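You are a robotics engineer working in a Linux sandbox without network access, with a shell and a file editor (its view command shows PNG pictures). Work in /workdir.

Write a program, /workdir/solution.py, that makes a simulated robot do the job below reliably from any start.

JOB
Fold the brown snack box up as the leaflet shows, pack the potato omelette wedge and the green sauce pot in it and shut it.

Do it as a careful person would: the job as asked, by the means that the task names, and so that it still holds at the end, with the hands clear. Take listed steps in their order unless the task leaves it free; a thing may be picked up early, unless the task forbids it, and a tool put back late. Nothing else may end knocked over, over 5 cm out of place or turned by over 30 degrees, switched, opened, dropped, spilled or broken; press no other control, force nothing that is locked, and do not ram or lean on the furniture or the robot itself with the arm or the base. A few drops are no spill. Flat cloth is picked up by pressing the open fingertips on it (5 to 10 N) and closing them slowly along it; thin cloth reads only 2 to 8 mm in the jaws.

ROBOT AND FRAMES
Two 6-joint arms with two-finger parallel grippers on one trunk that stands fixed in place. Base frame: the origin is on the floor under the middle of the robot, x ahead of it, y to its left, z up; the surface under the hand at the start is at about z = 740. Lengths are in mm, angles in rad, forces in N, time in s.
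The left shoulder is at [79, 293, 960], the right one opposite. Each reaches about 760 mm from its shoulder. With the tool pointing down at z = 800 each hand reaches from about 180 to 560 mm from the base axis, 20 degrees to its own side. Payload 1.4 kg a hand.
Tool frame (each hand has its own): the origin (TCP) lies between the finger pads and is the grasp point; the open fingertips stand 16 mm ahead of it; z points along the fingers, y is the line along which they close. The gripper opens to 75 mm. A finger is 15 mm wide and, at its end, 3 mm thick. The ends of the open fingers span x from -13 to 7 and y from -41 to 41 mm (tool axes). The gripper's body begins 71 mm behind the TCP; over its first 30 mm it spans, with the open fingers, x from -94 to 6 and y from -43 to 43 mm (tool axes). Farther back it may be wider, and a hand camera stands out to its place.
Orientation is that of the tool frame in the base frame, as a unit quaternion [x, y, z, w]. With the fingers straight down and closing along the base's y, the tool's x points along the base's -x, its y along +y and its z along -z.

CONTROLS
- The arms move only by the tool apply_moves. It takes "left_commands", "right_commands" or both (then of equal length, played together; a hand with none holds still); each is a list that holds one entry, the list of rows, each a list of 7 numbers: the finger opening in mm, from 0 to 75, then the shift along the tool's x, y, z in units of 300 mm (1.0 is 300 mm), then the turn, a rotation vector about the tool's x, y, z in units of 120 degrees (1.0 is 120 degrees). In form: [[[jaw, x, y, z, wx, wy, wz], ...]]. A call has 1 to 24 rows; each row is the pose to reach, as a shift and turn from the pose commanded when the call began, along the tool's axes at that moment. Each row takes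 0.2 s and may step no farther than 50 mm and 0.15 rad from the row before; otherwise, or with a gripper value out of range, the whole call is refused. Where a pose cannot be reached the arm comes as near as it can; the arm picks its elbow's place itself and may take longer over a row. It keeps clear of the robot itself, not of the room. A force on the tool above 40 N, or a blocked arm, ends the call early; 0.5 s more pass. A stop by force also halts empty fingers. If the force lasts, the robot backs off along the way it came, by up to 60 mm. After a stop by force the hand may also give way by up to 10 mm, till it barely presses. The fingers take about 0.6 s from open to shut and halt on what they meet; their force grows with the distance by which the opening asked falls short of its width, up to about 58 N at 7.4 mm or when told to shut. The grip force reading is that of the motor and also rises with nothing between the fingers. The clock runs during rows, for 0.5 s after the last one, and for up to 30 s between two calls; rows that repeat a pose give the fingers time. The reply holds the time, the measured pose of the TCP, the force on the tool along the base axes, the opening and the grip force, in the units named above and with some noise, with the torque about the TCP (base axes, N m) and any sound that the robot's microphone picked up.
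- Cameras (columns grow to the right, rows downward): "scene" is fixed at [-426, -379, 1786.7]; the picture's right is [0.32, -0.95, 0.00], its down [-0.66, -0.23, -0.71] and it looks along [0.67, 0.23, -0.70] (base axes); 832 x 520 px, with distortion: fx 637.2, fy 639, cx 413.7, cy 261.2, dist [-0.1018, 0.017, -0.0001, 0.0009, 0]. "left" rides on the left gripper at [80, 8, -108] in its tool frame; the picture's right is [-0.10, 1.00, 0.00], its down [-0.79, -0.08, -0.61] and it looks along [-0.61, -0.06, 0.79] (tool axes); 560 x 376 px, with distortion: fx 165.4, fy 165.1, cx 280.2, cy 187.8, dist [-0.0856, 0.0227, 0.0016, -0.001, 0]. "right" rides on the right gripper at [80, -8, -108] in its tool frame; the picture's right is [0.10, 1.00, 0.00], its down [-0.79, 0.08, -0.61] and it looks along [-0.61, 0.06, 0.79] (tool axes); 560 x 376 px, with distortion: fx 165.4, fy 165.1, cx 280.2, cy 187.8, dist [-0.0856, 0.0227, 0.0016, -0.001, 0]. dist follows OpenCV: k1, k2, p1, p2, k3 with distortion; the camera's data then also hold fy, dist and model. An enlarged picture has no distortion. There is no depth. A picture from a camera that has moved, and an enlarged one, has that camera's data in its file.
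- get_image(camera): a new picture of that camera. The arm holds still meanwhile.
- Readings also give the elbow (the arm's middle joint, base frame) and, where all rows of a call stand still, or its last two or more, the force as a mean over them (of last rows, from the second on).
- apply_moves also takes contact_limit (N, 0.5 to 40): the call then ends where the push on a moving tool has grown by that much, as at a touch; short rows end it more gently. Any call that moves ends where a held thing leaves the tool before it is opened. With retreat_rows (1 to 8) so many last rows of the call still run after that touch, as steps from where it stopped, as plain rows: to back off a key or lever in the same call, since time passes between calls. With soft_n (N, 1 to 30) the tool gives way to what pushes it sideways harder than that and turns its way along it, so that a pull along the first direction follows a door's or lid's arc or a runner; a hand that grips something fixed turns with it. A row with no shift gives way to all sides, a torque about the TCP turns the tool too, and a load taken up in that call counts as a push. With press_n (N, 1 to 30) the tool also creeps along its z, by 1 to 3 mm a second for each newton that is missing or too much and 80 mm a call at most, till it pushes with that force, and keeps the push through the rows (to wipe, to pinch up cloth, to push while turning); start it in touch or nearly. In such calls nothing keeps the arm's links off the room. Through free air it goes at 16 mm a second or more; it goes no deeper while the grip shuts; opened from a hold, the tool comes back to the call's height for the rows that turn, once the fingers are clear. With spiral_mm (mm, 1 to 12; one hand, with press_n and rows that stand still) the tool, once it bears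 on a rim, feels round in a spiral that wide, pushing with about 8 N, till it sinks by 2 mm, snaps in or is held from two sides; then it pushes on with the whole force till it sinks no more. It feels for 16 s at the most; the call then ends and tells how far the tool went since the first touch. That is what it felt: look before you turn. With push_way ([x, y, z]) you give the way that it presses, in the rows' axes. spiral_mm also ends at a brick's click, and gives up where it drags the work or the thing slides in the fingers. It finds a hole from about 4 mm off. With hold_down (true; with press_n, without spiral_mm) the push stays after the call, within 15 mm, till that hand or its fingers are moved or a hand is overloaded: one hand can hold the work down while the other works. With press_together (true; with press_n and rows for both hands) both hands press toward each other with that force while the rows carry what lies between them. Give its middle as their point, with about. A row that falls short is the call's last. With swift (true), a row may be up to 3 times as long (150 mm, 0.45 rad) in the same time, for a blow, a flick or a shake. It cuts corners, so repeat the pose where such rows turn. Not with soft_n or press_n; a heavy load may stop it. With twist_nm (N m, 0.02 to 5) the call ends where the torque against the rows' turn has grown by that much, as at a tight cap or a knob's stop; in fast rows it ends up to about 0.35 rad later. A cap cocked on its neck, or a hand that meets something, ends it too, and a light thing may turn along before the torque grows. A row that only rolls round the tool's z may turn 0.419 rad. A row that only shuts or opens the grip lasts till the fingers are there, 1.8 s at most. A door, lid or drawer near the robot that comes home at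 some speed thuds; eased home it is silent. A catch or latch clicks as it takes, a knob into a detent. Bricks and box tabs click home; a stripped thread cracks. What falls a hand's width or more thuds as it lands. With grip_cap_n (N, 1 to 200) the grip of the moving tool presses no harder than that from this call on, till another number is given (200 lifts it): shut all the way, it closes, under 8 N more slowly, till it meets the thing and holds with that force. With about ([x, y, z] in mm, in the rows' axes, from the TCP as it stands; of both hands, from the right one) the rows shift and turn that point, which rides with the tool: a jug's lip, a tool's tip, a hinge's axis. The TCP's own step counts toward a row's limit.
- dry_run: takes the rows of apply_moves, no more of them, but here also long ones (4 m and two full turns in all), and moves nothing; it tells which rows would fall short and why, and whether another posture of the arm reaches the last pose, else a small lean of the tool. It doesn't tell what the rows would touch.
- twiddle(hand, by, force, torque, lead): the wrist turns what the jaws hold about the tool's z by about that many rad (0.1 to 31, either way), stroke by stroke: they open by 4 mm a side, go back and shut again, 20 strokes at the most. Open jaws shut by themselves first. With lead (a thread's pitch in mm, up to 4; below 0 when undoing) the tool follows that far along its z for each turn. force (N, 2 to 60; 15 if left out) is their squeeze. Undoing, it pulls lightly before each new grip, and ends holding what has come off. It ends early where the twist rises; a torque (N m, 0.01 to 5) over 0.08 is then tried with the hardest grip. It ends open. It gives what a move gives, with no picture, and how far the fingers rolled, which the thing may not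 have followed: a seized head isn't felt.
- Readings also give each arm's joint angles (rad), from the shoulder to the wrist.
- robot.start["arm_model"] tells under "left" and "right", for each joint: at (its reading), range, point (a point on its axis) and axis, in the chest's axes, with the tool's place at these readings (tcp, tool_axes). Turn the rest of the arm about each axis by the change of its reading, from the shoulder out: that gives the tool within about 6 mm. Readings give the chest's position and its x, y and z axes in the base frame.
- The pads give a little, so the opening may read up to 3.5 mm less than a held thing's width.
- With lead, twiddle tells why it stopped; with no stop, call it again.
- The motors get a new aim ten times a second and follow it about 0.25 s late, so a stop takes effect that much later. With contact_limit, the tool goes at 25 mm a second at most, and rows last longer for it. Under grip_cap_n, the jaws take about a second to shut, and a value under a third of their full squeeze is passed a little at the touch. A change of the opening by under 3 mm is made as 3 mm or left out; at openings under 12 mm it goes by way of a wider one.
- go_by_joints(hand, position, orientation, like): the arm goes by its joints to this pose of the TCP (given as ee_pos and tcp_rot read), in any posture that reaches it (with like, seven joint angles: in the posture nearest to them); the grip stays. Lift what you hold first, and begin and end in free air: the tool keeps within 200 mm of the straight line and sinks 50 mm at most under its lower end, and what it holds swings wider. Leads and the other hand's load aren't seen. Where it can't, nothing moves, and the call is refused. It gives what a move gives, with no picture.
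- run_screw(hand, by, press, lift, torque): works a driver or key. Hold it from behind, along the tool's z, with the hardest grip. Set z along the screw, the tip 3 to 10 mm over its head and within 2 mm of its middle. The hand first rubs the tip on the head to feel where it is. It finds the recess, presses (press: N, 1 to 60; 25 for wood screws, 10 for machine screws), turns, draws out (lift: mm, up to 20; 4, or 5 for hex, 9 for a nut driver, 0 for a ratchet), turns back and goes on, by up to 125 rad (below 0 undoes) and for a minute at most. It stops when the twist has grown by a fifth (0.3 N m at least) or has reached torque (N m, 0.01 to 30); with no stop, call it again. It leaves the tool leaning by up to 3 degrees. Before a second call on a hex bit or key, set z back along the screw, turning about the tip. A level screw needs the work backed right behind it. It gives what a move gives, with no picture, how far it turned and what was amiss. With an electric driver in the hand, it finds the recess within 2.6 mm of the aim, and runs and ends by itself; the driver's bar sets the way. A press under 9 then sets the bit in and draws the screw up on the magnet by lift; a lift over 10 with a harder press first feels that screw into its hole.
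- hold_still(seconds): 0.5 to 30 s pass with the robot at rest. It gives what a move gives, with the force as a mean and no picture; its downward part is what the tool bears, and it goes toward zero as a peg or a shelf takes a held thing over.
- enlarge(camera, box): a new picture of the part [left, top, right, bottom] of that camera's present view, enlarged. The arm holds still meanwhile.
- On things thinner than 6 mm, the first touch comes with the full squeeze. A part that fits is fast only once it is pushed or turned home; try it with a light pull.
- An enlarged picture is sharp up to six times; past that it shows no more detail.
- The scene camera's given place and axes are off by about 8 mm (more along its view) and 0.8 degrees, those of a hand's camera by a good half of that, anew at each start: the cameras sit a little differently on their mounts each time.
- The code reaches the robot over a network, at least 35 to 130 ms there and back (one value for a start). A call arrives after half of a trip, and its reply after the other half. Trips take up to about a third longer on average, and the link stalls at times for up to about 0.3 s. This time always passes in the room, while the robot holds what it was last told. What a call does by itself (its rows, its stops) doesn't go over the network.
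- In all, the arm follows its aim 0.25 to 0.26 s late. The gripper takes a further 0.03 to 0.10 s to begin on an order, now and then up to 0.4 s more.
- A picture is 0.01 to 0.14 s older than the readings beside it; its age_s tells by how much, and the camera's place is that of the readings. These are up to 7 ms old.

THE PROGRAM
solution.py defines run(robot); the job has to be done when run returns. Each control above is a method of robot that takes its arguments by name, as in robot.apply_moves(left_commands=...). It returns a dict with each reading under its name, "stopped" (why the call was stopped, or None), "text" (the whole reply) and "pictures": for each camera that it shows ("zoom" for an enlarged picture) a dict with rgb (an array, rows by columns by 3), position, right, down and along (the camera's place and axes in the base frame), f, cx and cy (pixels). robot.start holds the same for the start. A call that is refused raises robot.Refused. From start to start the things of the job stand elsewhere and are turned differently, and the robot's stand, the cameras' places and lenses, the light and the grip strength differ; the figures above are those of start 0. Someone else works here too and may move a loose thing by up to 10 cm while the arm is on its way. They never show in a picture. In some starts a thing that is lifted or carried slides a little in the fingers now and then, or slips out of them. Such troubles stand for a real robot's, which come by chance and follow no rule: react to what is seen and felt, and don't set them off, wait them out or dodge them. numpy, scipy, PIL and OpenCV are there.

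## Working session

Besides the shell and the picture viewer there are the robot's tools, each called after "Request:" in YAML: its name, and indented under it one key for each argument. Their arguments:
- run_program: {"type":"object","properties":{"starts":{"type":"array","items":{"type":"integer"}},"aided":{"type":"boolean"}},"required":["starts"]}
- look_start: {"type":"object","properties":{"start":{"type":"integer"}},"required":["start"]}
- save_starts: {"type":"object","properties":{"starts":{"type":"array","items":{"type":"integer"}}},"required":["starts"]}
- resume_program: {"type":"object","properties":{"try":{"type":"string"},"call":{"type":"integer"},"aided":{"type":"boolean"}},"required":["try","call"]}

Start 0 reads:
time: 0.0
left_ee_pos: [352.5, 177.2, 951.6]
left_tcp_rot: [0.001, 1.0, -0.003, 0.002]
left_ft_force: [0.6, 0.5, -0.5]
left_moment: [0.01, -0.02, -0.03]
left_opening: 75.0
left_gripper_force: 0.1
left_joint angles: [0.349, 0.33, 0.0, 1.552, 1.255, 1.567, 0.347]
left_elbow: [159.1, 263.9, 1210.0]
right_ee_pos: [309.4, -123.0, 1005.5]
right_tcp_rot: [-0.002, 1.0, 0.005, 0.001]
right_ft_force: [1.0, -0.1, 0.2]
right_moment: [0.02, -0.03, -0.04]
right_opening: 75.0
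right_gripper_force: 0.0
right_joint angles: [0.539, 0.271, 0.0, 1.415, 1.447, 1.562, 0.536]
right_elbow: [138.2, -254.1, 1213.9]
chest position: [-0.1, -0.1, 960.0]
chest axes: [[1.0, 0.0, 0.0], [0.0, 1.0, 0.0], [0.0, 0.0, 1.0]]
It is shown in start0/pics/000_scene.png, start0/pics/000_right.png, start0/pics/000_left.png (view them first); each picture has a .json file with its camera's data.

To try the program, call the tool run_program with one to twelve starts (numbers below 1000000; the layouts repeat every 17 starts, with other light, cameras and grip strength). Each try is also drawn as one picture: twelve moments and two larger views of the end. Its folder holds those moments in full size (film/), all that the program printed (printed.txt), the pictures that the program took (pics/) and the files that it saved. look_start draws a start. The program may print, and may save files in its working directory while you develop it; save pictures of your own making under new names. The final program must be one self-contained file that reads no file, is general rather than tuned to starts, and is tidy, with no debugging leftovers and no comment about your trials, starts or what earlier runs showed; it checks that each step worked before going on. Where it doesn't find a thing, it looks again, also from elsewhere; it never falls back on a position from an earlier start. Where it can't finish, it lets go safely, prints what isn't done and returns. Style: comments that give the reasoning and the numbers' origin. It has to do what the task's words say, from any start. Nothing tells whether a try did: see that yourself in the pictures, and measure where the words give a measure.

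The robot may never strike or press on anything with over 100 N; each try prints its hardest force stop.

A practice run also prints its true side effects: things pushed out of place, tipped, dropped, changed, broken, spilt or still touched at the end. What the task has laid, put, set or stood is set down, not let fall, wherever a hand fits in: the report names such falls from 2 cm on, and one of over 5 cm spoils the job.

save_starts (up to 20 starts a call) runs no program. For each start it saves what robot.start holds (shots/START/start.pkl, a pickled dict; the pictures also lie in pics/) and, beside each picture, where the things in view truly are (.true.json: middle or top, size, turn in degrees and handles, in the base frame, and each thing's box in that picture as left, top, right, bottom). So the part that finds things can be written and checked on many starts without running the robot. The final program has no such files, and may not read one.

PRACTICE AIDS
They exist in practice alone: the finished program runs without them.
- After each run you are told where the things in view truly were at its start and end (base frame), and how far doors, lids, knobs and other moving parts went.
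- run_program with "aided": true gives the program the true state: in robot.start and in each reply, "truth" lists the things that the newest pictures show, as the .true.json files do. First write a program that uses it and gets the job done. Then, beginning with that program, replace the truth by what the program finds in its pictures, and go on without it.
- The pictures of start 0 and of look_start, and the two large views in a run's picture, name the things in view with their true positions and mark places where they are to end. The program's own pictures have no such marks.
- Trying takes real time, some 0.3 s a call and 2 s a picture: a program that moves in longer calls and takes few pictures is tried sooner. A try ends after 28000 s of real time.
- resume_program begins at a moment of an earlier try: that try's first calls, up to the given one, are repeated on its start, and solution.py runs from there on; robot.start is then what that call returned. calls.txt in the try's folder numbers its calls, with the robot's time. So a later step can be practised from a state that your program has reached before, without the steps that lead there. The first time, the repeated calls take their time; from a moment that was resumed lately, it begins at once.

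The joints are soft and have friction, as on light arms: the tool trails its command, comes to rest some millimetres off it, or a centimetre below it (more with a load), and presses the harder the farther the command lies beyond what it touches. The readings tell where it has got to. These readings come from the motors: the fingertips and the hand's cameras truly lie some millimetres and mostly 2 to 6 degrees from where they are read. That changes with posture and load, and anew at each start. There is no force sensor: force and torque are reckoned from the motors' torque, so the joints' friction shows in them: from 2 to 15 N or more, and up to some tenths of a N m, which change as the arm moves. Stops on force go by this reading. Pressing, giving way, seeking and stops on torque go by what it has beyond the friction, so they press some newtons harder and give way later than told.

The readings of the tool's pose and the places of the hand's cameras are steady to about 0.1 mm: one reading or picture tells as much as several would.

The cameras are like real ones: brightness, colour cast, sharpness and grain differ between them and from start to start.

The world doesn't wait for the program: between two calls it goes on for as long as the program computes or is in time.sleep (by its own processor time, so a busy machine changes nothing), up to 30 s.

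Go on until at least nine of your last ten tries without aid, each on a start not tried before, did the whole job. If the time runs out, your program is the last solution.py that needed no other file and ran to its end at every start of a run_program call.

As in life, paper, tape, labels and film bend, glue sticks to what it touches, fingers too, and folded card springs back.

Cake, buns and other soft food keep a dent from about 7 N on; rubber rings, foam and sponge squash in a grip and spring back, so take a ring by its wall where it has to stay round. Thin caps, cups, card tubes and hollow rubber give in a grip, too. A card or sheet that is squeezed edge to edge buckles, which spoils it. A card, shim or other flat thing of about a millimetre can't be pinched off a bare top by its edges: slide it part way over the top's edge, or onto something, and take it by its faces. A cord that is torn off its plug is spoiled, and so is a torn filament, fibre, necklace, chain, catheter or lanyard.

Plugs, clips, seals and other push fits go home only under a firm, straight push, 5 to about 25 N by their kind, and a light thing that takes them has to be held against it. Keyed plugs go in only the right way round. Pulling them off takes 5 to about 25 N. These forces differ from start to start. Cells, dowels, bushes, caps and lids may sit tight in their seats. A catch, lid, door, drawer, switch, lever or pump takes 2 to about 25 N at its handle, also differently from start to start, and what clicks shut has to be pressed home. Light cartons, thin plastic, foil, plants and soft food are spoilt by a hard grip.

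```bash
cd /workdir; ls -laR . | head -50; cat start0/pics/*.json; nproc; free -g; python3 -V
```

```text
.:
total 16
drwxr-xr-x  4 agent agent 4096 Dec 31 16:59 .
drwxr-xr-x 22 root  root  4096 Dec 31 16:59 ..
drwxr-xr-x  2 agent agent 4096 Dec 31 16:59 pics
drwxr-xr-x  3 agent agent 4096 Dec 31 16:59 start0

./pics:
total 8
drwxr-xr-x 2 agent agent 4096 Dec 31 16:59 .
drwxr-xr-x 4 agent agent 4096 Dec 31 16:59 ..

./start0:
total 12
drwxr-xr-x 3 agent agent 4096 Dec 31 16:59 .
drwxr-xr-x 4 agent agent 4096 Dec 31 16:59 ..
drwxr-xr-x 2 agent agent 4096 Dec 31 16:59 pics

./start0/pics:
total 1184
drwxr-xr-x 2 agent agent   4096 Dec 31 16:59 .
drwxr-xr-x 3 agent agent   4096 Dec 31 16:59 ..
-rw-r--r-- 1 agent agent    275 Jan  1  1970 000_left.json
-rw-r--r-- 1 agent agent 328818 Jan  1  1970 000_left.png
-rw-r--r-- 1 agent agent    273 Jan  1  1970 000_right.json
-rw-r--r-- 1 agent agent 303734 Jan  1  1970 000_right.png
-rw-r--r-- 1 agent agent    275 Jan  1  1970 000_scene.json
-rw-r--r-- 1 agent agent 551278 Jan  1  1970 000_scene.png
{"position": [272.2, 185.7, 1059.1], "right": [0.0985, 0.9951, -0.0049], "down": [0.7849, -0.0746, 0.615], "along": [0.6116, -0.0645, -0.7885], "f": 165.4, "cx": 280.2, "cy": 187.8, "fy": 165.1, "dist": [-0.0856, 0.0227, 0.0016, -0.001, 0], "model": "radial", "age_s": 0.041}{"position": [229.1, -132.0, 1113.8], "right": [-0.1023, 0.9947, 0.0104], "down": [0.7859, 0.0744, 0.614], "along": [0.6099, 0.071, -0.7893], "f": 165.4, "cx": 280.2, "cy": 187.8, "fy": 165.1, "dist": [-0.0856, 0.0227, 0.0016, -0.001, 0], "model": "radial", "age_s": 0.037}{"position": [-426.0, -379.0, 1786.7], "right": [0.3212, -0.947, 0.0], "down": [-0.6644, -0.2253, -0.7126], "along": [0.6749, 0.2289, -0.7015], "f": 637.2, "cx": 413.7, "cy": 261.2, "fy": 639.0, "dist":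 [-0.1018, 0.017, -0.0001, 0.0009, 0], "model": "radial", "age_s": 0.114}2
               total        used        free      shared  buff/cache   available
Mem:               3           0           3           0           0           3
Swap:              0           0           0
Python 3.13.15
```

View /workdir/start0/pics/000_scene.png

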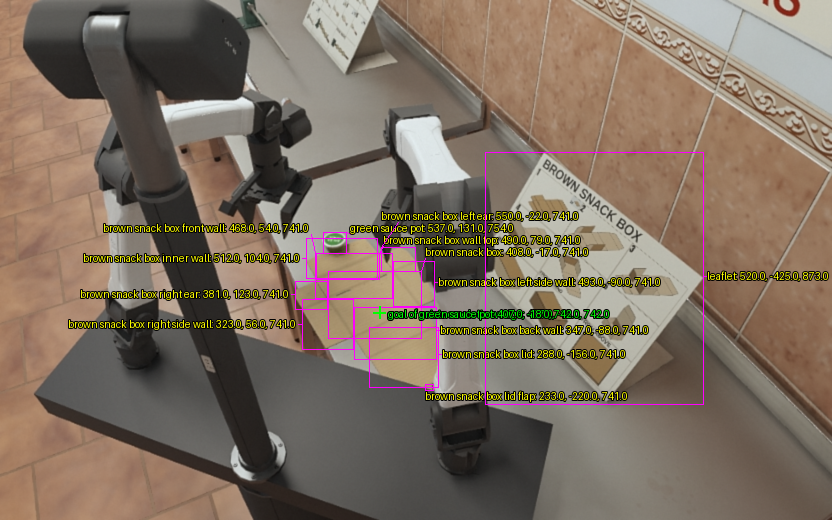

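View /workdir/start0/pics/000_right.png

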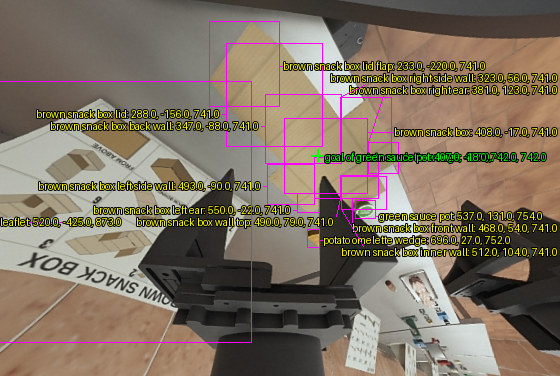

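View /workdir/start0/pics/000_left.png

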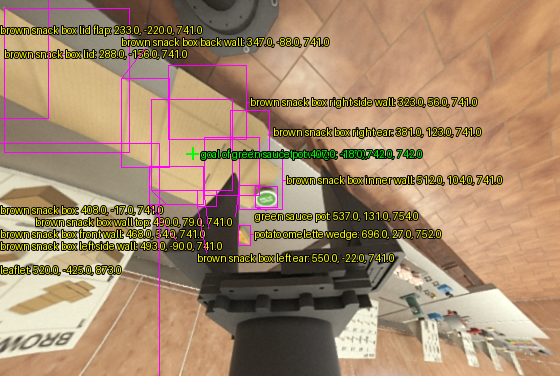

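Request:
save_starts:
  starts: [0,1,2,3,4,5,6,7,8,9,10,11,12,13,14,15,16]

```text
shots/0: start.pkl, pics/000_scene.true.json, pics/000_right.true.json, pics/000_left.true.json
shots/1: start.pkl, pics/000_scene.true.json, pics/000_right.true.json, pics/000_left.true.json
shots/2: start.pkl, pics/000_scene.true.json, pics/000_right.true.json, pics/000_left.true.json
shots/3: start.pkl, pics/000_scene.true.json, pics/000_right.true.json, pics/000_left.true.json
shots/4: start.pkl, pics/000_scene.true.json, pics/000_right.true.json, pics/000_left.true.json
shots/5: start.pkl, pics/000_scene.true.json, pics/000_right.true.json, pics/000_left.true.json
shots/6: start.pkl, pics/000_scene.true.json, pics/000_right.true.json, pics/000_left.true.json
shots/7: start.pkl, pics/000_scene.true.json, pics/000_right.true.json, pics/000_left.true.json
shots/8: start.pkl, pics/000_scene.true.json, pics/000_right.true.json, pics/000_left.true.json
shots/9: start.pkl, pics/000_scene.true.json, pics/000_right.true.json, pics/000_left.true.json
shots/10: start.pkl, pics/000_scene.true.json, pics/000_right.true.json, pics/000_left.true.json
shots/11: start.pkl, pics/000_scene.true.json, pics/000_right.true.json, pics/000_left.true.json
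shots/12: start.pkl, pics/000_scene.true.json, pics/000_right.true.json, pics/000_left.true.json
shots/13: start.pkl, pics/000_scene.true.json, pics/000_right.true.json, pics/000_left.true.json
shots/14: start.pkl, pics/000_scene.true.json, pics/000_right.true.json, pics/000_left.true.json
shots/15: start.pkl, pics/000_scene.true.json, pics/000_right.true.json, pics/000_left.true.json
shots/16: start.pkl, pics/000_scene.true.json, pics/000_right.true.json, pics/000_left.true.json
```

```bash
cd /workdir; ls -R shots/0; cat shots/0/pics/000_right.true.json; echo; python3 -c "
import pickle
s=pickle.load(open('shots/0/start.pkl','rb'))
for k,v in s.items():
    if k=='pictures':
        for c,p in v.items():
            print(c,{a:(b if a!='rgb' else b.shape) for a,b in p.items()})
    else: print(k,':',v)
"; pip list 2>/dev/null
```

```text
shots/0:
pics
start.pkl

shots/0/pics:
000_left.json
000_left.png
000_left.true.json
000_right.json
000_right.png
000_right.true.json
000_scene.json
000_scene.png
000_scene.true.json
{"time_s": 0.0, "things": [{"name": "brown snack box", "centre": [408.0, -17.0, 741.0], "size": [162.0, 124.0, 2.0], "yaw": 139.0, "tilt": 0, "foot_top_z": [740.0, 742.0], "box": [284, 118, 367, 193]}, {"name": "potato omelette wedge", "centre": [696.0, 27.0, 752.0], "size": [75.0, 49.0, 24.0], "yaw": -152.0, "tilt": 0, "foot_top_z": [740.0, 764.0], "box": [307, 229, 319, 247]}, {"name": "brown snack box inside", "top": [407.0, -18.0, 742.0], "size": [136.0, 91.0], "yaw": 139.0}, {"name": "green sauce pot", "centre": [537.0, 131.0, 754.0], "size": [54.0, 54.0, 25.0], "yaw": 98.0, "tilt": 4, "foot_top_z": [739.0, 769.0], "box": [355, 200, 375, 218]}, {"name": "brown snack box right ear", "centre": [381.0, 123.0, 741.0], "handles": [[399.0, 138.0, 741.0]],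 "moves": "turns", "axis": [0.76, -0.65, 0.0], "pivot": [361.0, 102.0, 741.0], "now": -0.0, "shut_open": [90.0, 0.0], "box": [368, 142, 398, 173]}, {"name": "brown snack box right side wall", "centre": [323.0, 56.0, 741.0], "moves": "turns", "axis": [0.65, 0.76, 0.0], "pivot": [346.0, 36.0, 741.0], "now": -0.0, "shut_open": [90.0, 0.0], "box": [340, 97, 391, 158]}, {"name": "brown snack box lid", "centre": [288.0, -156.0, 741.0], "moves": "turns", "axis": [-0.76, 0.65, 0.0], "pivot": [327.0, -111.0, 741.0], "now": 0.0, "shut_open": [90.0, 0.0], "box": [226, 43, 322, 146]}, {"name": "brown snack box back wall", "centre": [347.0, -88.0, 741.0], "moves": "turns", "axis": [-0.76, 0.65, 0.0], "pivot": [367.0, -64.0, 741.0], "now": -0.0, "shut_open": [90.0, 0.0], "box": [265, 94, 341, 163]}, {"name": "brown snack box wall top", "centre": [490.0, 79.0, 741.0], "moves": "turns", "axis": [0.76, -0.65, 0.0], "pivot": [488.0, 77.0, 741.0], "now": -0.0, "shut_open": [90.0, 0.0], "box": [340, 175, 378, 198]}, {"name": "brown snack box front wall", "centre": [468.0, 54.0, 741.0], "moves": "turns", "axis": [0.76, -0.65, 0.0], "pivot": [448.0, 30.0, 741.0], "now": -0.0, "shut_open": [90.0, 0.0], "box": [314, 157, 378, 198]}, {"name": "brown snack box inner wall", "centre": [512.0, 104.0, 741.0], "handles": [[526.0, 121.0, 741.0]], "moves": "turns", "axis": [0.76, -0.65, 0.0], "pivot": [492.0, 81.0, 741.0], "now": -0.0, "shut_open": [90.0, 0.0], "box": [341, 176, 386, 209]}, {"name": "brown snack box lid flap", "centre": [233.0, -220.0, 741.0], "handles": [[220.0, -235.0, 741.0]], "moves": "turns", "axis": [-0.76, 0.65, 0.0], "pivot": [250.0, -200.0, 741.0], "now": 0.0, "shut_open": [90.0, 0.0], "box": [209, 21, 279, 106]}, {"name": "brown snack box left side wall", "centre": [493.0, -90.0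, 741.0], "moves": "turns", "axis": [-0.65, -0.76, 0.0], "pivot": [469.0, -70.0, 741.0], "now": -0.0, "shut_open": [90.0, 0.0], "box": [267, 164, 314, 204]}, {"name": "brown snack box left ear", "centre": [550.0, -22.0, 741.0], "handles": [[556.0, 3.0, 741.0]], "moves": "turns", "axis": [0.76, -0.65, 0.0], "pivot": [532.0, -45.0, 741.0], "now": -0.0, "shut_open": [90.0, 0.0], "box": [297, 193, 319, 212]}, {"name": "leaflet", "centre": [520.0, -425.0, 873.0], "size": [420.0, 193.0, 265.0], "yaw": -129.0, "tilt": 0, "foot_top_z": [740.0, 1005.0], "box": [-125, 81, 251, 342]}]}
stopped : None
text : time: 0.0
left_ee_pos: [352.5, 177.2, 951.6]
left_tcp_rot: [0.001, 1.0, -0.003, 0.002]
left_ft_force: [0.6, 0.5, -0.5]
left_moment: [0.01, -0.02, -0.03]
left_opening: 75.0
left_gripper_force: 0.1
left_joint angles: [0.349, 0.33, 0.0, 1.552, 1.255, 1.567, 0.347]
left_elbow: [159.1, 263.9, 1210.0]
right_ee_pos: [309.4, -123.0, 1005.5]
right_tcp_rot: [-0.002, 1.0, 0.005, 0.001]
right_ft_force: [1.0, -0.1, 0.2]
right_moment: [0.02, -0.03, -0.04]
right_opening: 75.0
right_gripper_force: 0.0
right_joint angles: [0.539, 0.271, 0.0, 1.415, 1.447, 1.562, 0.536]
right_elbow: [138.2, -254.1, 1213.9]
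chest position: [-0.1, -0.1, 960.0]
chest axes: [[1.0, 0.0, 0.0], [0.0, 1.0, 0.0], [0.0, 0.0, 1.0]]
time : 0.0
left_ee_pos : [352.5, 177.2, 951.6]
left_tcp_rot : [0.001, 1.0, -0.003, 0.002]
left_ft_force : [0.6, 0.5, -0.5]
left_moment : [0.01, -0.02, -0.03]
left_opening : 75.0
left_gripper_force : 0.1
left_joint angles : [0.349, 0.33, 0.0, 1.552, 1.255, 1.567, 0.347]
left_elbow : [159.1, 263.9, 1210.0]
right_ee_pos : [309.4, -123.0, 1005.5]
right_tcp_rot : [-0.002, 1.0, 0.005, 0.001]
right_ft_force : [1.0, -0.1, 0.2]
right_moment : [0.02, -0.03, -0.04]
right_opening : 75.0
right_gripper_force : 0.0
right_joint angles : [0.539, 0.271, 0.0, 1.415, 1.447, 1.562, 0.536]
right_elbow : [138.2, -254.1, 1213.9]
chest position : [-0.1, -0.1, 960.0]
chest axes : [[1.0, 0.0, 0.0], [0.0, 1.0, 0.0], [0.0, 0.0, 1.0]]
scene {'position': array([-426. , -379. , 1786.7]), 'right': array([ 0.3212, -0.947 ,  0.    ]), 'down': array([-0.6644, -0.2253, -0.7126]), 'along': array([ 0.6749,  0.2289, -0.7015]), 'f': 637.2, 'cx': 413.7, 'cy': 261.2, 'fy': 639.0, 'dist': array([-1.018e-01,  1.700e-02, -1.000e-04,  9.000e-04,  0.000e+00]), 'model': 'radial', 'age_s': 0.114, 'rgb': (520, 832, 3)}
right {'position': array([ 229.1, -132. , 1113.8]), 'right': array([-0.1023,  0.9947,  0.0104]), 'down': array([0.7859, 0.0744, 0.614 ]), 'along': array([ 0.6099,  0.071 , -0.7893]), 'f': 165.4, 'cx': 280.2, 'cy': 187.8, 'fy': 165.1, 'dist': array([-0.0856,  0.0227,  0.0016, -0.001 ,  0.    ]), 'model': 'radial', 'age_s': 0.037, 'rgb': (376, 560, 3)}
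left {'position': array([ 272.2,  185.7, 1059.1]), 'right': array([ 0.0985,  0.9951, -0.0049]), 'down': array([ 0.7849, -0.0746,  0.615 ]), 'along': array([ 0.6116, -0.0645, -0.7885]), 'f': 165.4, 'cx': 280.2, 'cy': 187.8, 'fy': 165.1, 'dist': array([-0.0856,  0.0227,  0.0016, -0.001 ,  0.    ]), 'model': 'radial', 'age_s': 0.041, 'rgb': (376, 560, 3)}
arm_model : {'left': {'at': [0.34872, 0.32934, 0.0, 1.5523, 1.25472, 1.56765, 0.34645], 'range': [[-2.58309, 3.01942], [-1.53589, 2.05949], [0.0, 0.0], [0.03491, 3.05433], [-1.53589, 1.53589], [0.03491, 3.10669], [-2.05949, 2.05949]], 'point': [[60.0, 300.0, -40.9], [78.8, 293.1, 0.0], [78.8, 293.1, 0.0], [159.0, 264.0, 249.8], [395.5, 178.0, 232.0], [433.0, 164.4, 158.2], [396.0, 177.7, 122.7]], 'axis': [[0.0, 0.0, -1.0], [0.3417, 0.9398, 0.0], [0.0, 0.0, 0.0], [0.3417, 0.9398, 0.0], [0.3417, 0.9398, 0.0], [0.9398, -0.3417, 0.0051], [-0.0037, 0.0046, 1.0]], 'slides': [False, False, False, False, False, False, False], 'tcp': [352.5, 177.2, -8.5], 'tool_axes': [[-1.0, 0.0022, -0.0037], [0.0023, 1.0, -0.0046], [0.0037, -0.0046, -1.0]]}, 'right': {'at': [0.53861, 0.2707, 0.0, 1.41581, 1.4474, 1.56224, 0.53512], 'range': [[-2.58309, 3.01942], [-1.53589, 2.05949], [0.0, 0.0], [0.03491, 3.05433], [-1.53589, 1.53589], [0.03491, 3.10669], [-2.05949, 2.05949]], 'point': [[60.0, -300.0, -40.9], [77.2, -289.7, 0.0], [77.2, -289.7, 0.0], [137.8, -253.5, 254.4], [352.6, -125.1, 285.7], [387.0, -104.6, 212.0], [353.2, -124.5, 176.4]], 'axis': [[0.0, 0.0, 1.0], [-0.5129, 0.8584, 0.0], [0.0, 0.0, 0.0], [-0.5129, 0.8584, 0.0], [-0.5129, 0.8584, 0.0], [-0.8584, -0.5129, -0.0077], [0.0022, 0.0112, -0.9999]], 'slides': [False, False, False, False, False, False, False], 'tcp': [309.5, -123.2, 45.3], 'tool_axes': [[-1.0, -0.0035, -0.0023], [-0.0035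, 0.9999, 0.0112], [0.0022, 0.0112, -0.9999]]}}
```

```bash
cd /workdir; cat > view_all.py <<'E'
import pickle, numpy as np, cv2, json
from PIL import Image
for cam in ['scene','left','right']:
    ims=[]
    for i in range(17):
        s=pickle.load(open(f'shots/{i}/start.pkl','rb'))
        im=s['pictures'][cam]['rgb'].copy()
        im=cv2.resize(im,(624,390)) if cam=='scene' else im
        cv2.putText(im,str(i),(5,30),0,1,(255,255,0),2)
        ims.append(im)
    ims.append(ims[0]*0)
    for k in range(2):
        g=np.vstack([np.hstack(ims[k*9+r*3:k*9+r*3+3]) for r in range(3)])
        Image.fromarray(g).save(f'pics/all_{cam}{k}.png')
for i in range(17):
    T={}
    for cam in ['scene','left','right']:
        for t in json.load(open(f'shots/{i}/pics/000_{cam}.true.json'))['things']: T[t['name']]=t
    s=pickle.load(open(f'shots/{i}/start.pkl','rb'))
    print(i, s['left_ee_pos'], s['right_ee_pos'], s['chest position'])
    for n,t in T.items():
        if 'size' in t and 'inside' not in n: print('   ',n,t['centre'],t['size'],t['yaw'],t.get('tilt'),t.get('foot_top_z'))
    print('   ', [n for n in T if 'size' not in T[n] and not n.startswith('brown')])
E
python3 view_all.py
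```

```text
0 [352.5, 177.2, 951.6] [309.4, -123.0, 1005.5] [-0.1, -0.1, 960.0]
    brown snack box [408.0, -17.0, 741.0] [162.0, 124.0, 2.0] 139.0 0 [740.0, 742.0]
    potato omelette wedge [696.0, 27.0, 752.0] [75.0, 49.0, 24.0] -152.0 0 [740.0, 764.0]
    green sauce pot [537.0, 131.0, 754.0] [54.0, 54.0, 25.0] 98.0 4 [739.0, 769.0]
    leaflet [520.0, -425.0, 873.0] [420.0, 193.0, 265.0] -129.0 0 [740.0, 1005.0]
    []
1 [349.4, 494.0, 952.3] [345.6, -191.0, 952.0] [0.0, 0.1, 959.9]
    brown snack box [312.0, -105.0, 741.0] [162.0, 124.0, 2.0] 111.0 0 [740.0, 742.0]
    potato omelette wedge [568.0, 39.0, 752.0] [75.0, 49.0, 24.0] 44.0 0 [740.0, 764.0]
    green sauce pot [449.0, 63.0, 752.0] [54.0, 54.0, 25.0] -67.0 0 [740.0, 765.0]
    leaflet [477.0, -430.0, 873.0] [420.0, 193.0, 265.0] -138.0 0 [740.0, 1005.0]
    []
2 [278.0, 440.3, 973.7] [335.7, -206.7, 951.6] [-0.2, -0.0, 960.1]
    brown snack box [471.0, -155.0, 741.0] [162.0, 124.0, 2.0] -172.0 0 [740.0, 742.0]
    potato omelette wedge [572.0, 141.0, 752.0] [75.0, 49.0, 24.0] 125.0 0 [740.0, 764.0]
    green sauce pot [442.0, 67.0, 752.0] [54.0, 54.0, 25.0] 43.0 0 [740.0, 765.0]
    raw quail [471.0, 728.0, 771.0] [94.0, 58.0, 54.0] -87.0 0 [744.0, 798.0]
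    []
3 [336.5, 511.9, 947.9] [306.3, -132.0, 975.1] [-0.1, 0.2, 960.1]
    brown snack box [331.0, -57.0, 741.0] [162.0, 124.0, 2.0] 120.0 0 [740.0, 742.0]
    potato omelette wedge [563.0, -10.0, 752.0] [75.0, 49.0, 24.0] 91.0 0 [740.0, 764.0]
    green sauce pot [393.0, 93.0, 754.0] [54.0, 54.0, 25.0] 102.0 5 [739.0, 769.0]
    leaflet [473.0, -460.0, 873.0] [420.0, 193.0, 265.0] -135.0 0 [740.0, 1005.0]
    []
4 [324.2, 74.6, 952.5] [317.3, -234.6, 951.4] [-0.1, -0.0, 960.0]
    brown snack box [399.0, -251.0, 741.0] [162.0, 124.0, 2.0] 132.0 0 [740.0, 742.0]
    potato omelette wedge [595.0, -5.0, 752.0] [75.0, 49.0, 24.0] -109.0 0 [740.0, 764.0]
    green sauce pot [416.0, 73.0, 752.0] [54.0, 54.0, 25.0] 107.0 0 [740.0, 765.0]
    leaflet [626.0, -415.0, 873.0] [420.0, 193.0, 265.0] -136.0 0 [740.0, 1005.0]
    []
5 [282.8, 438.8, 949.8] [332.4, -210.5, 951.3] [-0.1, -0.1, 960.1]
    brown snack box [435.0, -148.0, 741.0] [162.0, 124.0, 2.0] 105.0 0 [740.0, 742.0]
    potato omelette wedge [709.0, -65.0, 752.0] [75.0, 49.0, 24.0] -150.0 0 [740.0, 764.0]
    green sauce pot [635.0, 186.0, 752.0] [54.0, 54.0, 25.0] 120.0 0 [740.0, 765.0]
    leaflet [614.0, -383.0, 873.0] [420.0, 193.0, 265.0] -147.0 0 [740.0, 1005.0]
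    []
6 [284.1, 433.6, 949.7] [295.5, -154.8, 1020.9] [-0.1, 0.1, 959.9]
    brown snack box [437.0, -133.0, 741.0] [162.0, 124.0, 2.0] 168.0 0 [740.0, 742.0]
    potato omelette wedge [724.0, 82.0, 752.0] [75.0, 49.0, 24.0] -63.0 0 [740.0, 764.0]
    green sauce pot [688.0, -61.0, 752.0] [54.0, 54.0, 25.0] -23.0 0 [740.0, 765.0]
    []
7 [284.3, 433.2, 975.9] [239.2, -490.2, 1011.7] [-0.1, 0.1, 959.9]
    brown snack box [402.0, -202.0, 741.0] [162.0, 124.0, 2.0] 162.0 0 [740.0, 742.0]
    potato omelette wedge [491.0, 206.0, 752.0] [75.0, 49.0, 24.0] 57.0 0 [740.0, 764.0]
    green sauce pot [445.0, 81.0, 752.0] [54.0, 54.0, 25.0] 163.0 0 [740.0, 765.0]
    raw quail [371.0, 728.0, 771.0] [94.0, 58.0, 54.0] -87.0 0 [744.0, 798.0]
    wooden spit handle [480.0, 720.0, 753.0] [100.0, 27.0, 27.0] -90.0 0 [740.0, 767.0]
    []
8 [333.0, 516.8, 952.5] [308.5, -119.9, 951.9] [-0.0, 0.2, 960.1]
    brown snack box [432.0, -111.0, 741.0] [162.0, 124.0, 2.0] 177.0 0 [740.0, 742.0]
    potato omelette wedge [556.0, 153.0, 752.0] [75.0, 49.0, 24.0] -171.0 0 [740.0, 764.0]
    green sauce pot [393.0, 127.0, 752.0] [54.0, 54.0, 25.0] 123.0 0 [740.0, 765.0]
    raw quail [420.0, 678.0, 771.0] [94.0, 58.0, 54.0] -87.0 0 [744.0, 798.0]
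    wooden spit handle [530.0, 670.0, 753.0] [100.0, 27.0, 27.0] -90.0 0 [740.0, 767.0]
    []
9 [280.9, 440.0, 950.7] [325.3, -221.8, 982.8] [0.1, 0.0, 959.8]
    brown snack box [354.0, -129.0, 741.0] [162.0, 124.0, 2.0] 170.0 0 [740.0, 742.0]
    potato omelette wedge [604.0, 15.0, 752.0] [75.0, 49.0, 24.0] -131.0 0 [740.0, 764.0]
    green sauce pot [493.0, 136.0, 752.0] [54.0, 54.0, 25.0] -4.0 0 [740.0, 765.0]
    leaflet [588.0, -264.0, 873.0] [420.0, 193.0, 265.0] -125.0 0 [740.0, 1005.0]
    []
10 [266.4, 457.4, 984.2] [359.3, -161.4, 951.9] [0.1, 0.0, 959.9]
    brown snack box [429.0, -144.0, 741.0] [162.0, 124.0, 2.0] 150.0 0 [740.0, 742.0]
    potato omelette wedge [667.0, 98.0, 752.0] [75.0, 49.0, 24.0] 39.0 0 [740.0, 764.0]
    green sauce pot [485.0, 135.0, 752.0] [54.0, 54.0, 25.0] -53.0 0 [740.0, 765.0]
    leaflet [682.0, -372.0, 873.0] [420.0, 193.0, 265.0] -135.0 0 [740.0, 1005.0]
    []
11 [268.1, 47.7, 951.9] [300.3, -255.2, 1000.6] [-0.1, 0.1, 960.0]
    brown snack box [351.0, -175.0, 741.0] [162.0, 124.0, 2.0] 151.0 0 [740.0, 742.0]
    potato omelette wedge [581.0, -121.0, 752.0] [75.0, 49.0, 24.0] 85.0 0 [740.0, 764.0]
    green sauce pot [357.0, 27.0, 754.0] [54.0, 54.0, 25.0] -16.0 3 [739.0, 768.0]
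    leaflet [431.0, -473.0, 873.0] [420.0, 193.0, 265.0] -146.0 0 [740.0, 1005.0]
    []
12 [361.7, 469.4, 952.6] [332.5, -211.7, 951.4] [0.0, -0.0, 960.1]
    brown snack box [257.0, -149.0, 741.0] [162.0, 124.0, 2.0] 101.0 0 [740.0, 742.0]
    potato omelette wedge [612.0, 33.0, 752.0] [75.0, 49.0, 24.0] 178.0 0 [740.0, 764.0]
    green sauce pot [342.0, 97.0, 752.0] [54.0, 54.0, 25.0] -95.0 0 [740.0, 765.0]
    leaflet [510.0, -362.0, 873.0] [420.0, 193.0, 265.0] -118.0 0 [740.0, 1005.0]
    []
13 [260.8, 461.4, 1005.5] [353.7, -171.5, 952.0] [0.1, -0.0, 960.0]
    brown snack box [340.0, -87.0, 741.0] [162.0, 124.0, 2.0] 136.0 0 [740.0, 742.0]
    potato omelette wedge [528.0, 88.0, 752.0] [75.0, 49.0, 24.0] 19.0 0 [740.0, 764.0]
    green sauce pot [706.0, 96.0, 752.0] [54.0, 54.0, 25.0] 118.0 0 [740.0, 765.0]
    leaflet [439.0, -477.0, 873.0] [420.0, 193.0, 265.0] -156.0 0 [740.0, 1005.0]
    []
14 [343.7, 501.5, 952.2] [301.4, -142.6, 996.4] [-0.2, -0.0, 960.0]
    brown snack box [407.0, -211.0, 741.0] [162.0, 124.0, 2.0] 145.0 0 [740.0, 742.0]
    potato omelette wedge [576.0, 106.0, 752.0] [75.0, 49.0, 24.0] 57.0 0 [740.0, 764.0]
    green sauce pot [399.0, 167.0, 752.0] [54.0, 54.0, 25.0] -35.0 0 [740.0, 765.0]
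    raw quail [320.0, 804.0, 771.0] [94.0, 58.0, 54.0] -95.0 0 [744.0, 798.0]
    wooden spit handle [430.0, 670.0, 753.0] [100.0, 27.0, 27.0] -90.0 0 [740.0, 767.0]
    []
15 [326.0, 522.3, 952.5] [305.7, -130.6, 1004.3] [-0.1, 0.2, 960.0]
    brown snack box [378.0, -58.0, 741.0] [162.0, 124.0, 2.0] 154.0 0 [740.0, 742.0]
    potato omelette wedge [493.0, 197.0, 752.0] [75.0, 49.0, 24.0] 100.0 0 [740.0, 764.0]
    green sauce pot [610.0, -80.0, 752.0] [54.0, 54.0, 25.0] 157.0 0 [740.0, 765.0]
    leaflet [475.0, -439.0, 873.0] [420.0, 193.0, 265.0] -132.0 0 [740.0, 1005.0]
    []
16 [250.7, 477.7, 999.0] [344.9, -504.0, 951.9] [-0.0, -0.0, 959.9]
    brown snack box [454.0, -51.0, 741.0] [162.0, 124.0, 2.0] 165.0 0 [740.0, 742.0]
    potato omelette wedge [543.0, 170.0, 752.0] [75.0, 49.0, 24.0] -49.0 0 [740.0, 764.0]
    green sauce pot [644.0, 100.0, 752.0] [54.0, 54.0, 25.0] -161.0 0 [740.0, 765.0]
    leaflet [599.0, -357.0, 873.0] [420.0, 193.0, 265.0] -139.0 0 [740.0, 1005.0]
    []
```

View /workdir/pics/all_scene0.png

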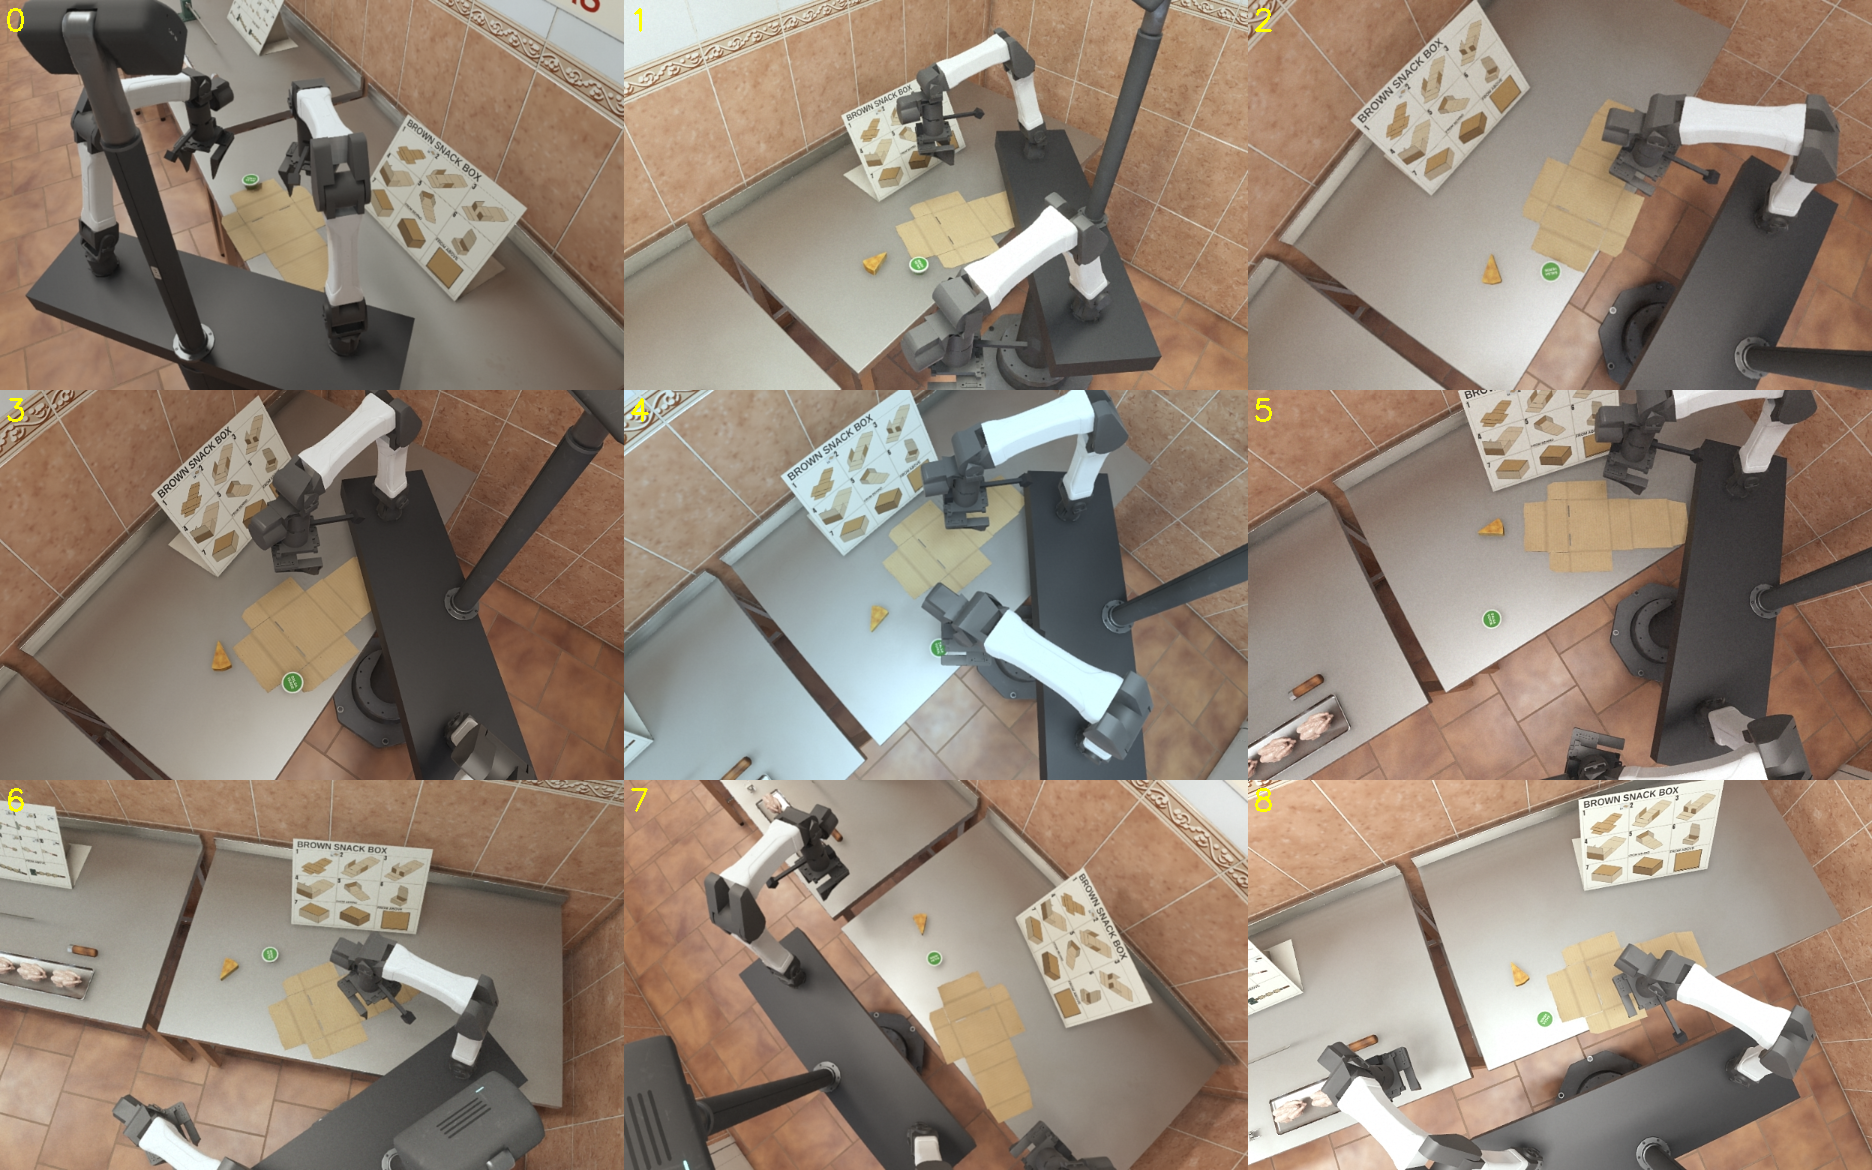

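View /workdir/pics/all_scene1.png

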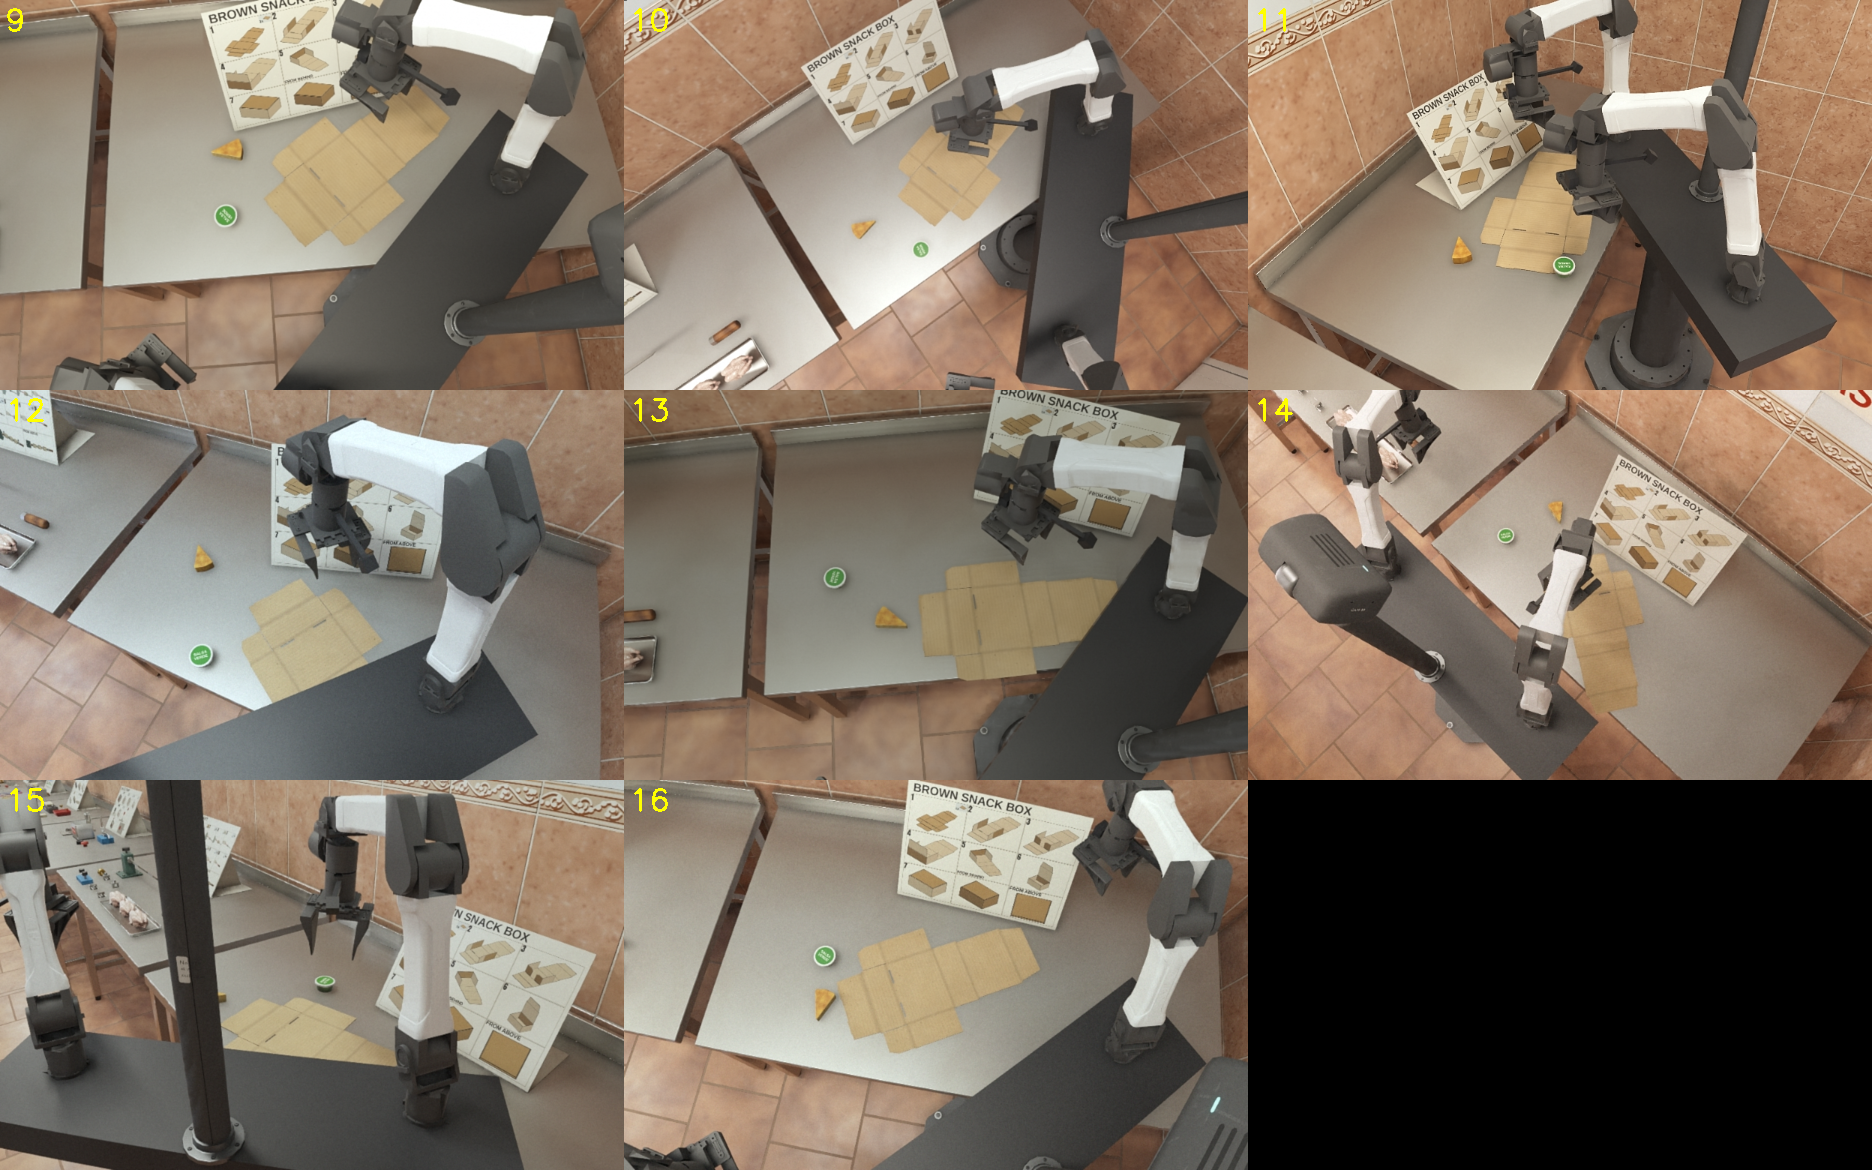

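```bash
cd /workdir; cat > solution.py <<'E'
def run(robot):
    s=624/832
    def z(l,t,r,b):
        o=robot.enlarge(camera='scene',box=[l,t,r,b])
        p=o['pictures']['zoom']; print(p['rgb'].shape,{k:v for k,v in p.items() if k!='rgb'})
        print(o['text'])
    z(355,0,635,205)
    z(370,15,510,105)
    z(470,25,610,125)
    z(360,70,500,170)
    z(460,90,600,200)
    z(270,185,570,375)
    z(280,220,420,350)
    z(430,190,570,300)
    z(230,210,310,330)
E
```

```text
(no output)
```

Request:
run_program:
  starts: [16]

```text
start 16: the program ran to its end; ended at 1 s after 9 calls; force stops 0; side effects: none; picture: runs/002_start16/film.png
truly, at the start (base frame, mm): brown snack box middle [454.0, -51.0, 741.0], turned 165.0 degrees; potato omelette wedge middle [543.0, 170.0, 752.0], turned -49.0 degrees; brown snack box inside top [454.0, -53.0, 742.0], turned 165.0 degrees; green sauce pot middle [644.0, 100.0, 752.0], turned -161.0 degrees; brown snack box lid flap middle [383.0, -310.0, 741.0], turned to 0.0 degrees (shut 90.0, open 0.0); leaflet middle [599.0, -357.0, 873.0], turned -139.0 degrees; brown snack box lid middle [406.0, -228.0, 741.0], turned to -0.0 degrees (shut 90.0, open 0.0); brown snack box back wall middle [429.0, -141.0, 741.0], turned to -0.0 degrees (shut 90.0, open 0.0)
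truly, at the end (base frame, mm): brown snack box middle [454.0, -51.0, 741.0], turned 165.0 degrees; potato omelette wedge middle [543.0, 170.0, 752.0], turned -49.0 degrees; brown snack box inside top [454.0, -53.0, 742.0], turned 165.0 degrees; green sauce pot middle [644.0, 100.0, 752.0], turned -161.0 degrees; brown snack box lid flap middle [383.0, -310.0, 741.0], turned to 0.0 degrees (shut 90.0, open 0.0); leaflet middle [599.0, -357.0, 873.0], turned -139.0 degrees; brown snack box lid middle [406.0, -228.0, 741.0], turned to -0.0 degrees (shut 90.0, open 0.0); brown snack box back wall middle [429.0, -141.0, 741.0], turned to -0.0 degrees (shut 90.0, open 0.0)
truly, parts that move: brown snack box lid flap turns from 90 (shut) to 0 (open) degrees: 0 at the start, 0 to 0 on the way, 0 at the end; brown snack box lid turns from 90 (shut) to 0 (open) degrees: -0 at the start, -0 to -0 on the way, -0 at the end; brown snack box back wall turns from 90 (shut) to 0 (open) degrees: -0 at the start, -0 to -0 on the way, -0 at the end
 array([ 0.287 , -0.2024, -0.9363]), 'f': 1558.2, 'cx': 210.8, 'cy': 655.7, 'age_s': 0.096}
2.45 times; it has an f, cx and cy of its own
(518, 832, 3) {'position': array([ 132. ,  141.5, 1835.1]), 'right': array([-0.5763, -0.8172,  0.    ]), 'down': array([-0.7652,  0.5396, -0.3511]), 'along': array([ 0.287 , -0.2024, -0.9363]), 'f': 3547.6, 'cx': 267.4, 'cy': 1390.6, 'age_s': 0.099}
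5.57 times; it has an f, cx and cy of its own
(518, 832, 3) {'position': array([ 132. ,  141.5, 1835.1]), 'right': array([-0.5763, -0.8172,  0.    ]), 'down': array([-0.7652,  0.5396, -0.3511]), 'along': array([ 0.287 , -0.2024, -0.9363]), 'f': 3159.9, 'cx': -222.2, 'cy': 1195.2, 'age_s': 0.116}
4.96 times; it has an f, cx and cy of its own
(518, 832, 3) {'position': array([ 132. ,  141.5, 1835.1]), 'right': array([-0.5763, -0.8172,  0.    ]), 'down': array([-0.7652,  0.5396, -0.3511]), 'along': array([ 0.287 , -0.2024, -0.9363]), 'f': 3250.7, 'cx': 332.0, 'cy': 983.3, 'age_s': 0.096}
5.10 times; it has an f, cx and cy of its own
(518, 832, 3) {'position': array([ 132. ,  141.5, 1835.1]), 'right': array([-0.5763, -0.8172,  0.    ]), 'down': array([-0.7652,  0.5396, -0.3511]), 'along': array([ 0.287 , -0.2024, -0.9363]), 'f': 2940.1, 'cx': -127.5, 'cy': 800.1, 'age_s': 0.113}
4.61 times; it has an f, cx and cy of its own
(518, 832, 3) {'position': array([ 132. ,  141.5, 1835.1]), 'right': array([-0.5763, -0.8172,  0.    ]), 'down': array([-0.7652,  0.5396, -0.3511]), 'along': array([ 0.287 , -0.2024, -0.9363]), 'f': 1729.1, 'cx': 398.8, 'cy': 207.6, 'age_s': 0.116}
2.71 times; it has an f, cx and cy of its own
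(518, 832, 3) {'position': array([ 132. ,  141.5, 1835.1]), 'right': array([-0.5763, -0.8172,  0.    ]), 'down': array([-0.7652,  0.5396, -0.3511]), 'along': array([ 0.287 , -0.2024, -0.9363]), 'f': 2531.7, 'cx': 671.0, 'cy': 164.1, 'age_s': 0.11}
3.97 times; it has an f, cx and cy of its own
(518, 832, 3) {'position': array([ 132. ,  141.5, 1835.1]), 'right': array([-0.5763, -0.8172,  0.    ]), 'down': array([-0.7652,  0.5396, -0.3511]), 'along': array([ 0.287 , -0.2024, -0.9363]), 'f': 2992.6, 'cx': 8.1, 'cy': 335.6, 'age_s': 0.113}
4.70 times; it has an f, cx and cy of its own
(518, 832, 3) {'position': array([ 132. ,  141.5, 1835.1]), 'right': array([-0.5763, -0.8172,  0.    ]), 'down': array([-0.7652,  0.5396, -0.3511]), 'along': array([ 0.287 , -0.2024, -0.9363]), 'f': 2733.2, 'cx': 1037.1, 'cy': 220.9, 'age_s': 0.107}
4.29 times; it has an f, cx and cy of its own
```

```bash
cd /workdir; ls -R runs | head -70; cat runs/002_start16/calls.txt
```

```text
runs:
002_start16

runs/002_start16:
calls.txt
film
film.png
pics
printed.txt
solution.py

runs/002_start16/film:
00_0s.png
01_0s.png
02_0s.png
03_0s.png
04_0s.png
05_0s.png
06_1s.png
07_1s.png
08_1s.png
09_1s.png
10_1s.png
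11_1s.png

runs/002_start16/pics:
000_left.json
000_left.png
000_right.json
000_right.png
000_scene.json
000_scene.png
001_zoom.json
001_zoom.png
002_zoom.json
002_zoom.png
003_zoom.json
003_zoom.png
004_zoom.json
004_zoom.png
005_zoom.json
005_zoom.png
006_zoom.json
006_zoom.png
007_zoom.json
007_zoom.png
008_zoom.json
008_zoom.png
009_zoom.json
009_zoom.png
1 0.1 s enlarge
2 0.1 s enlarge
3 0.2 s enlarge
4 0.3 s enlarge
5 0.3 s enlarge
6 0.4 s enlarge
7 0.5 s enlarge
8 0.5 s enlarge
9 0.6 s enlarge
```

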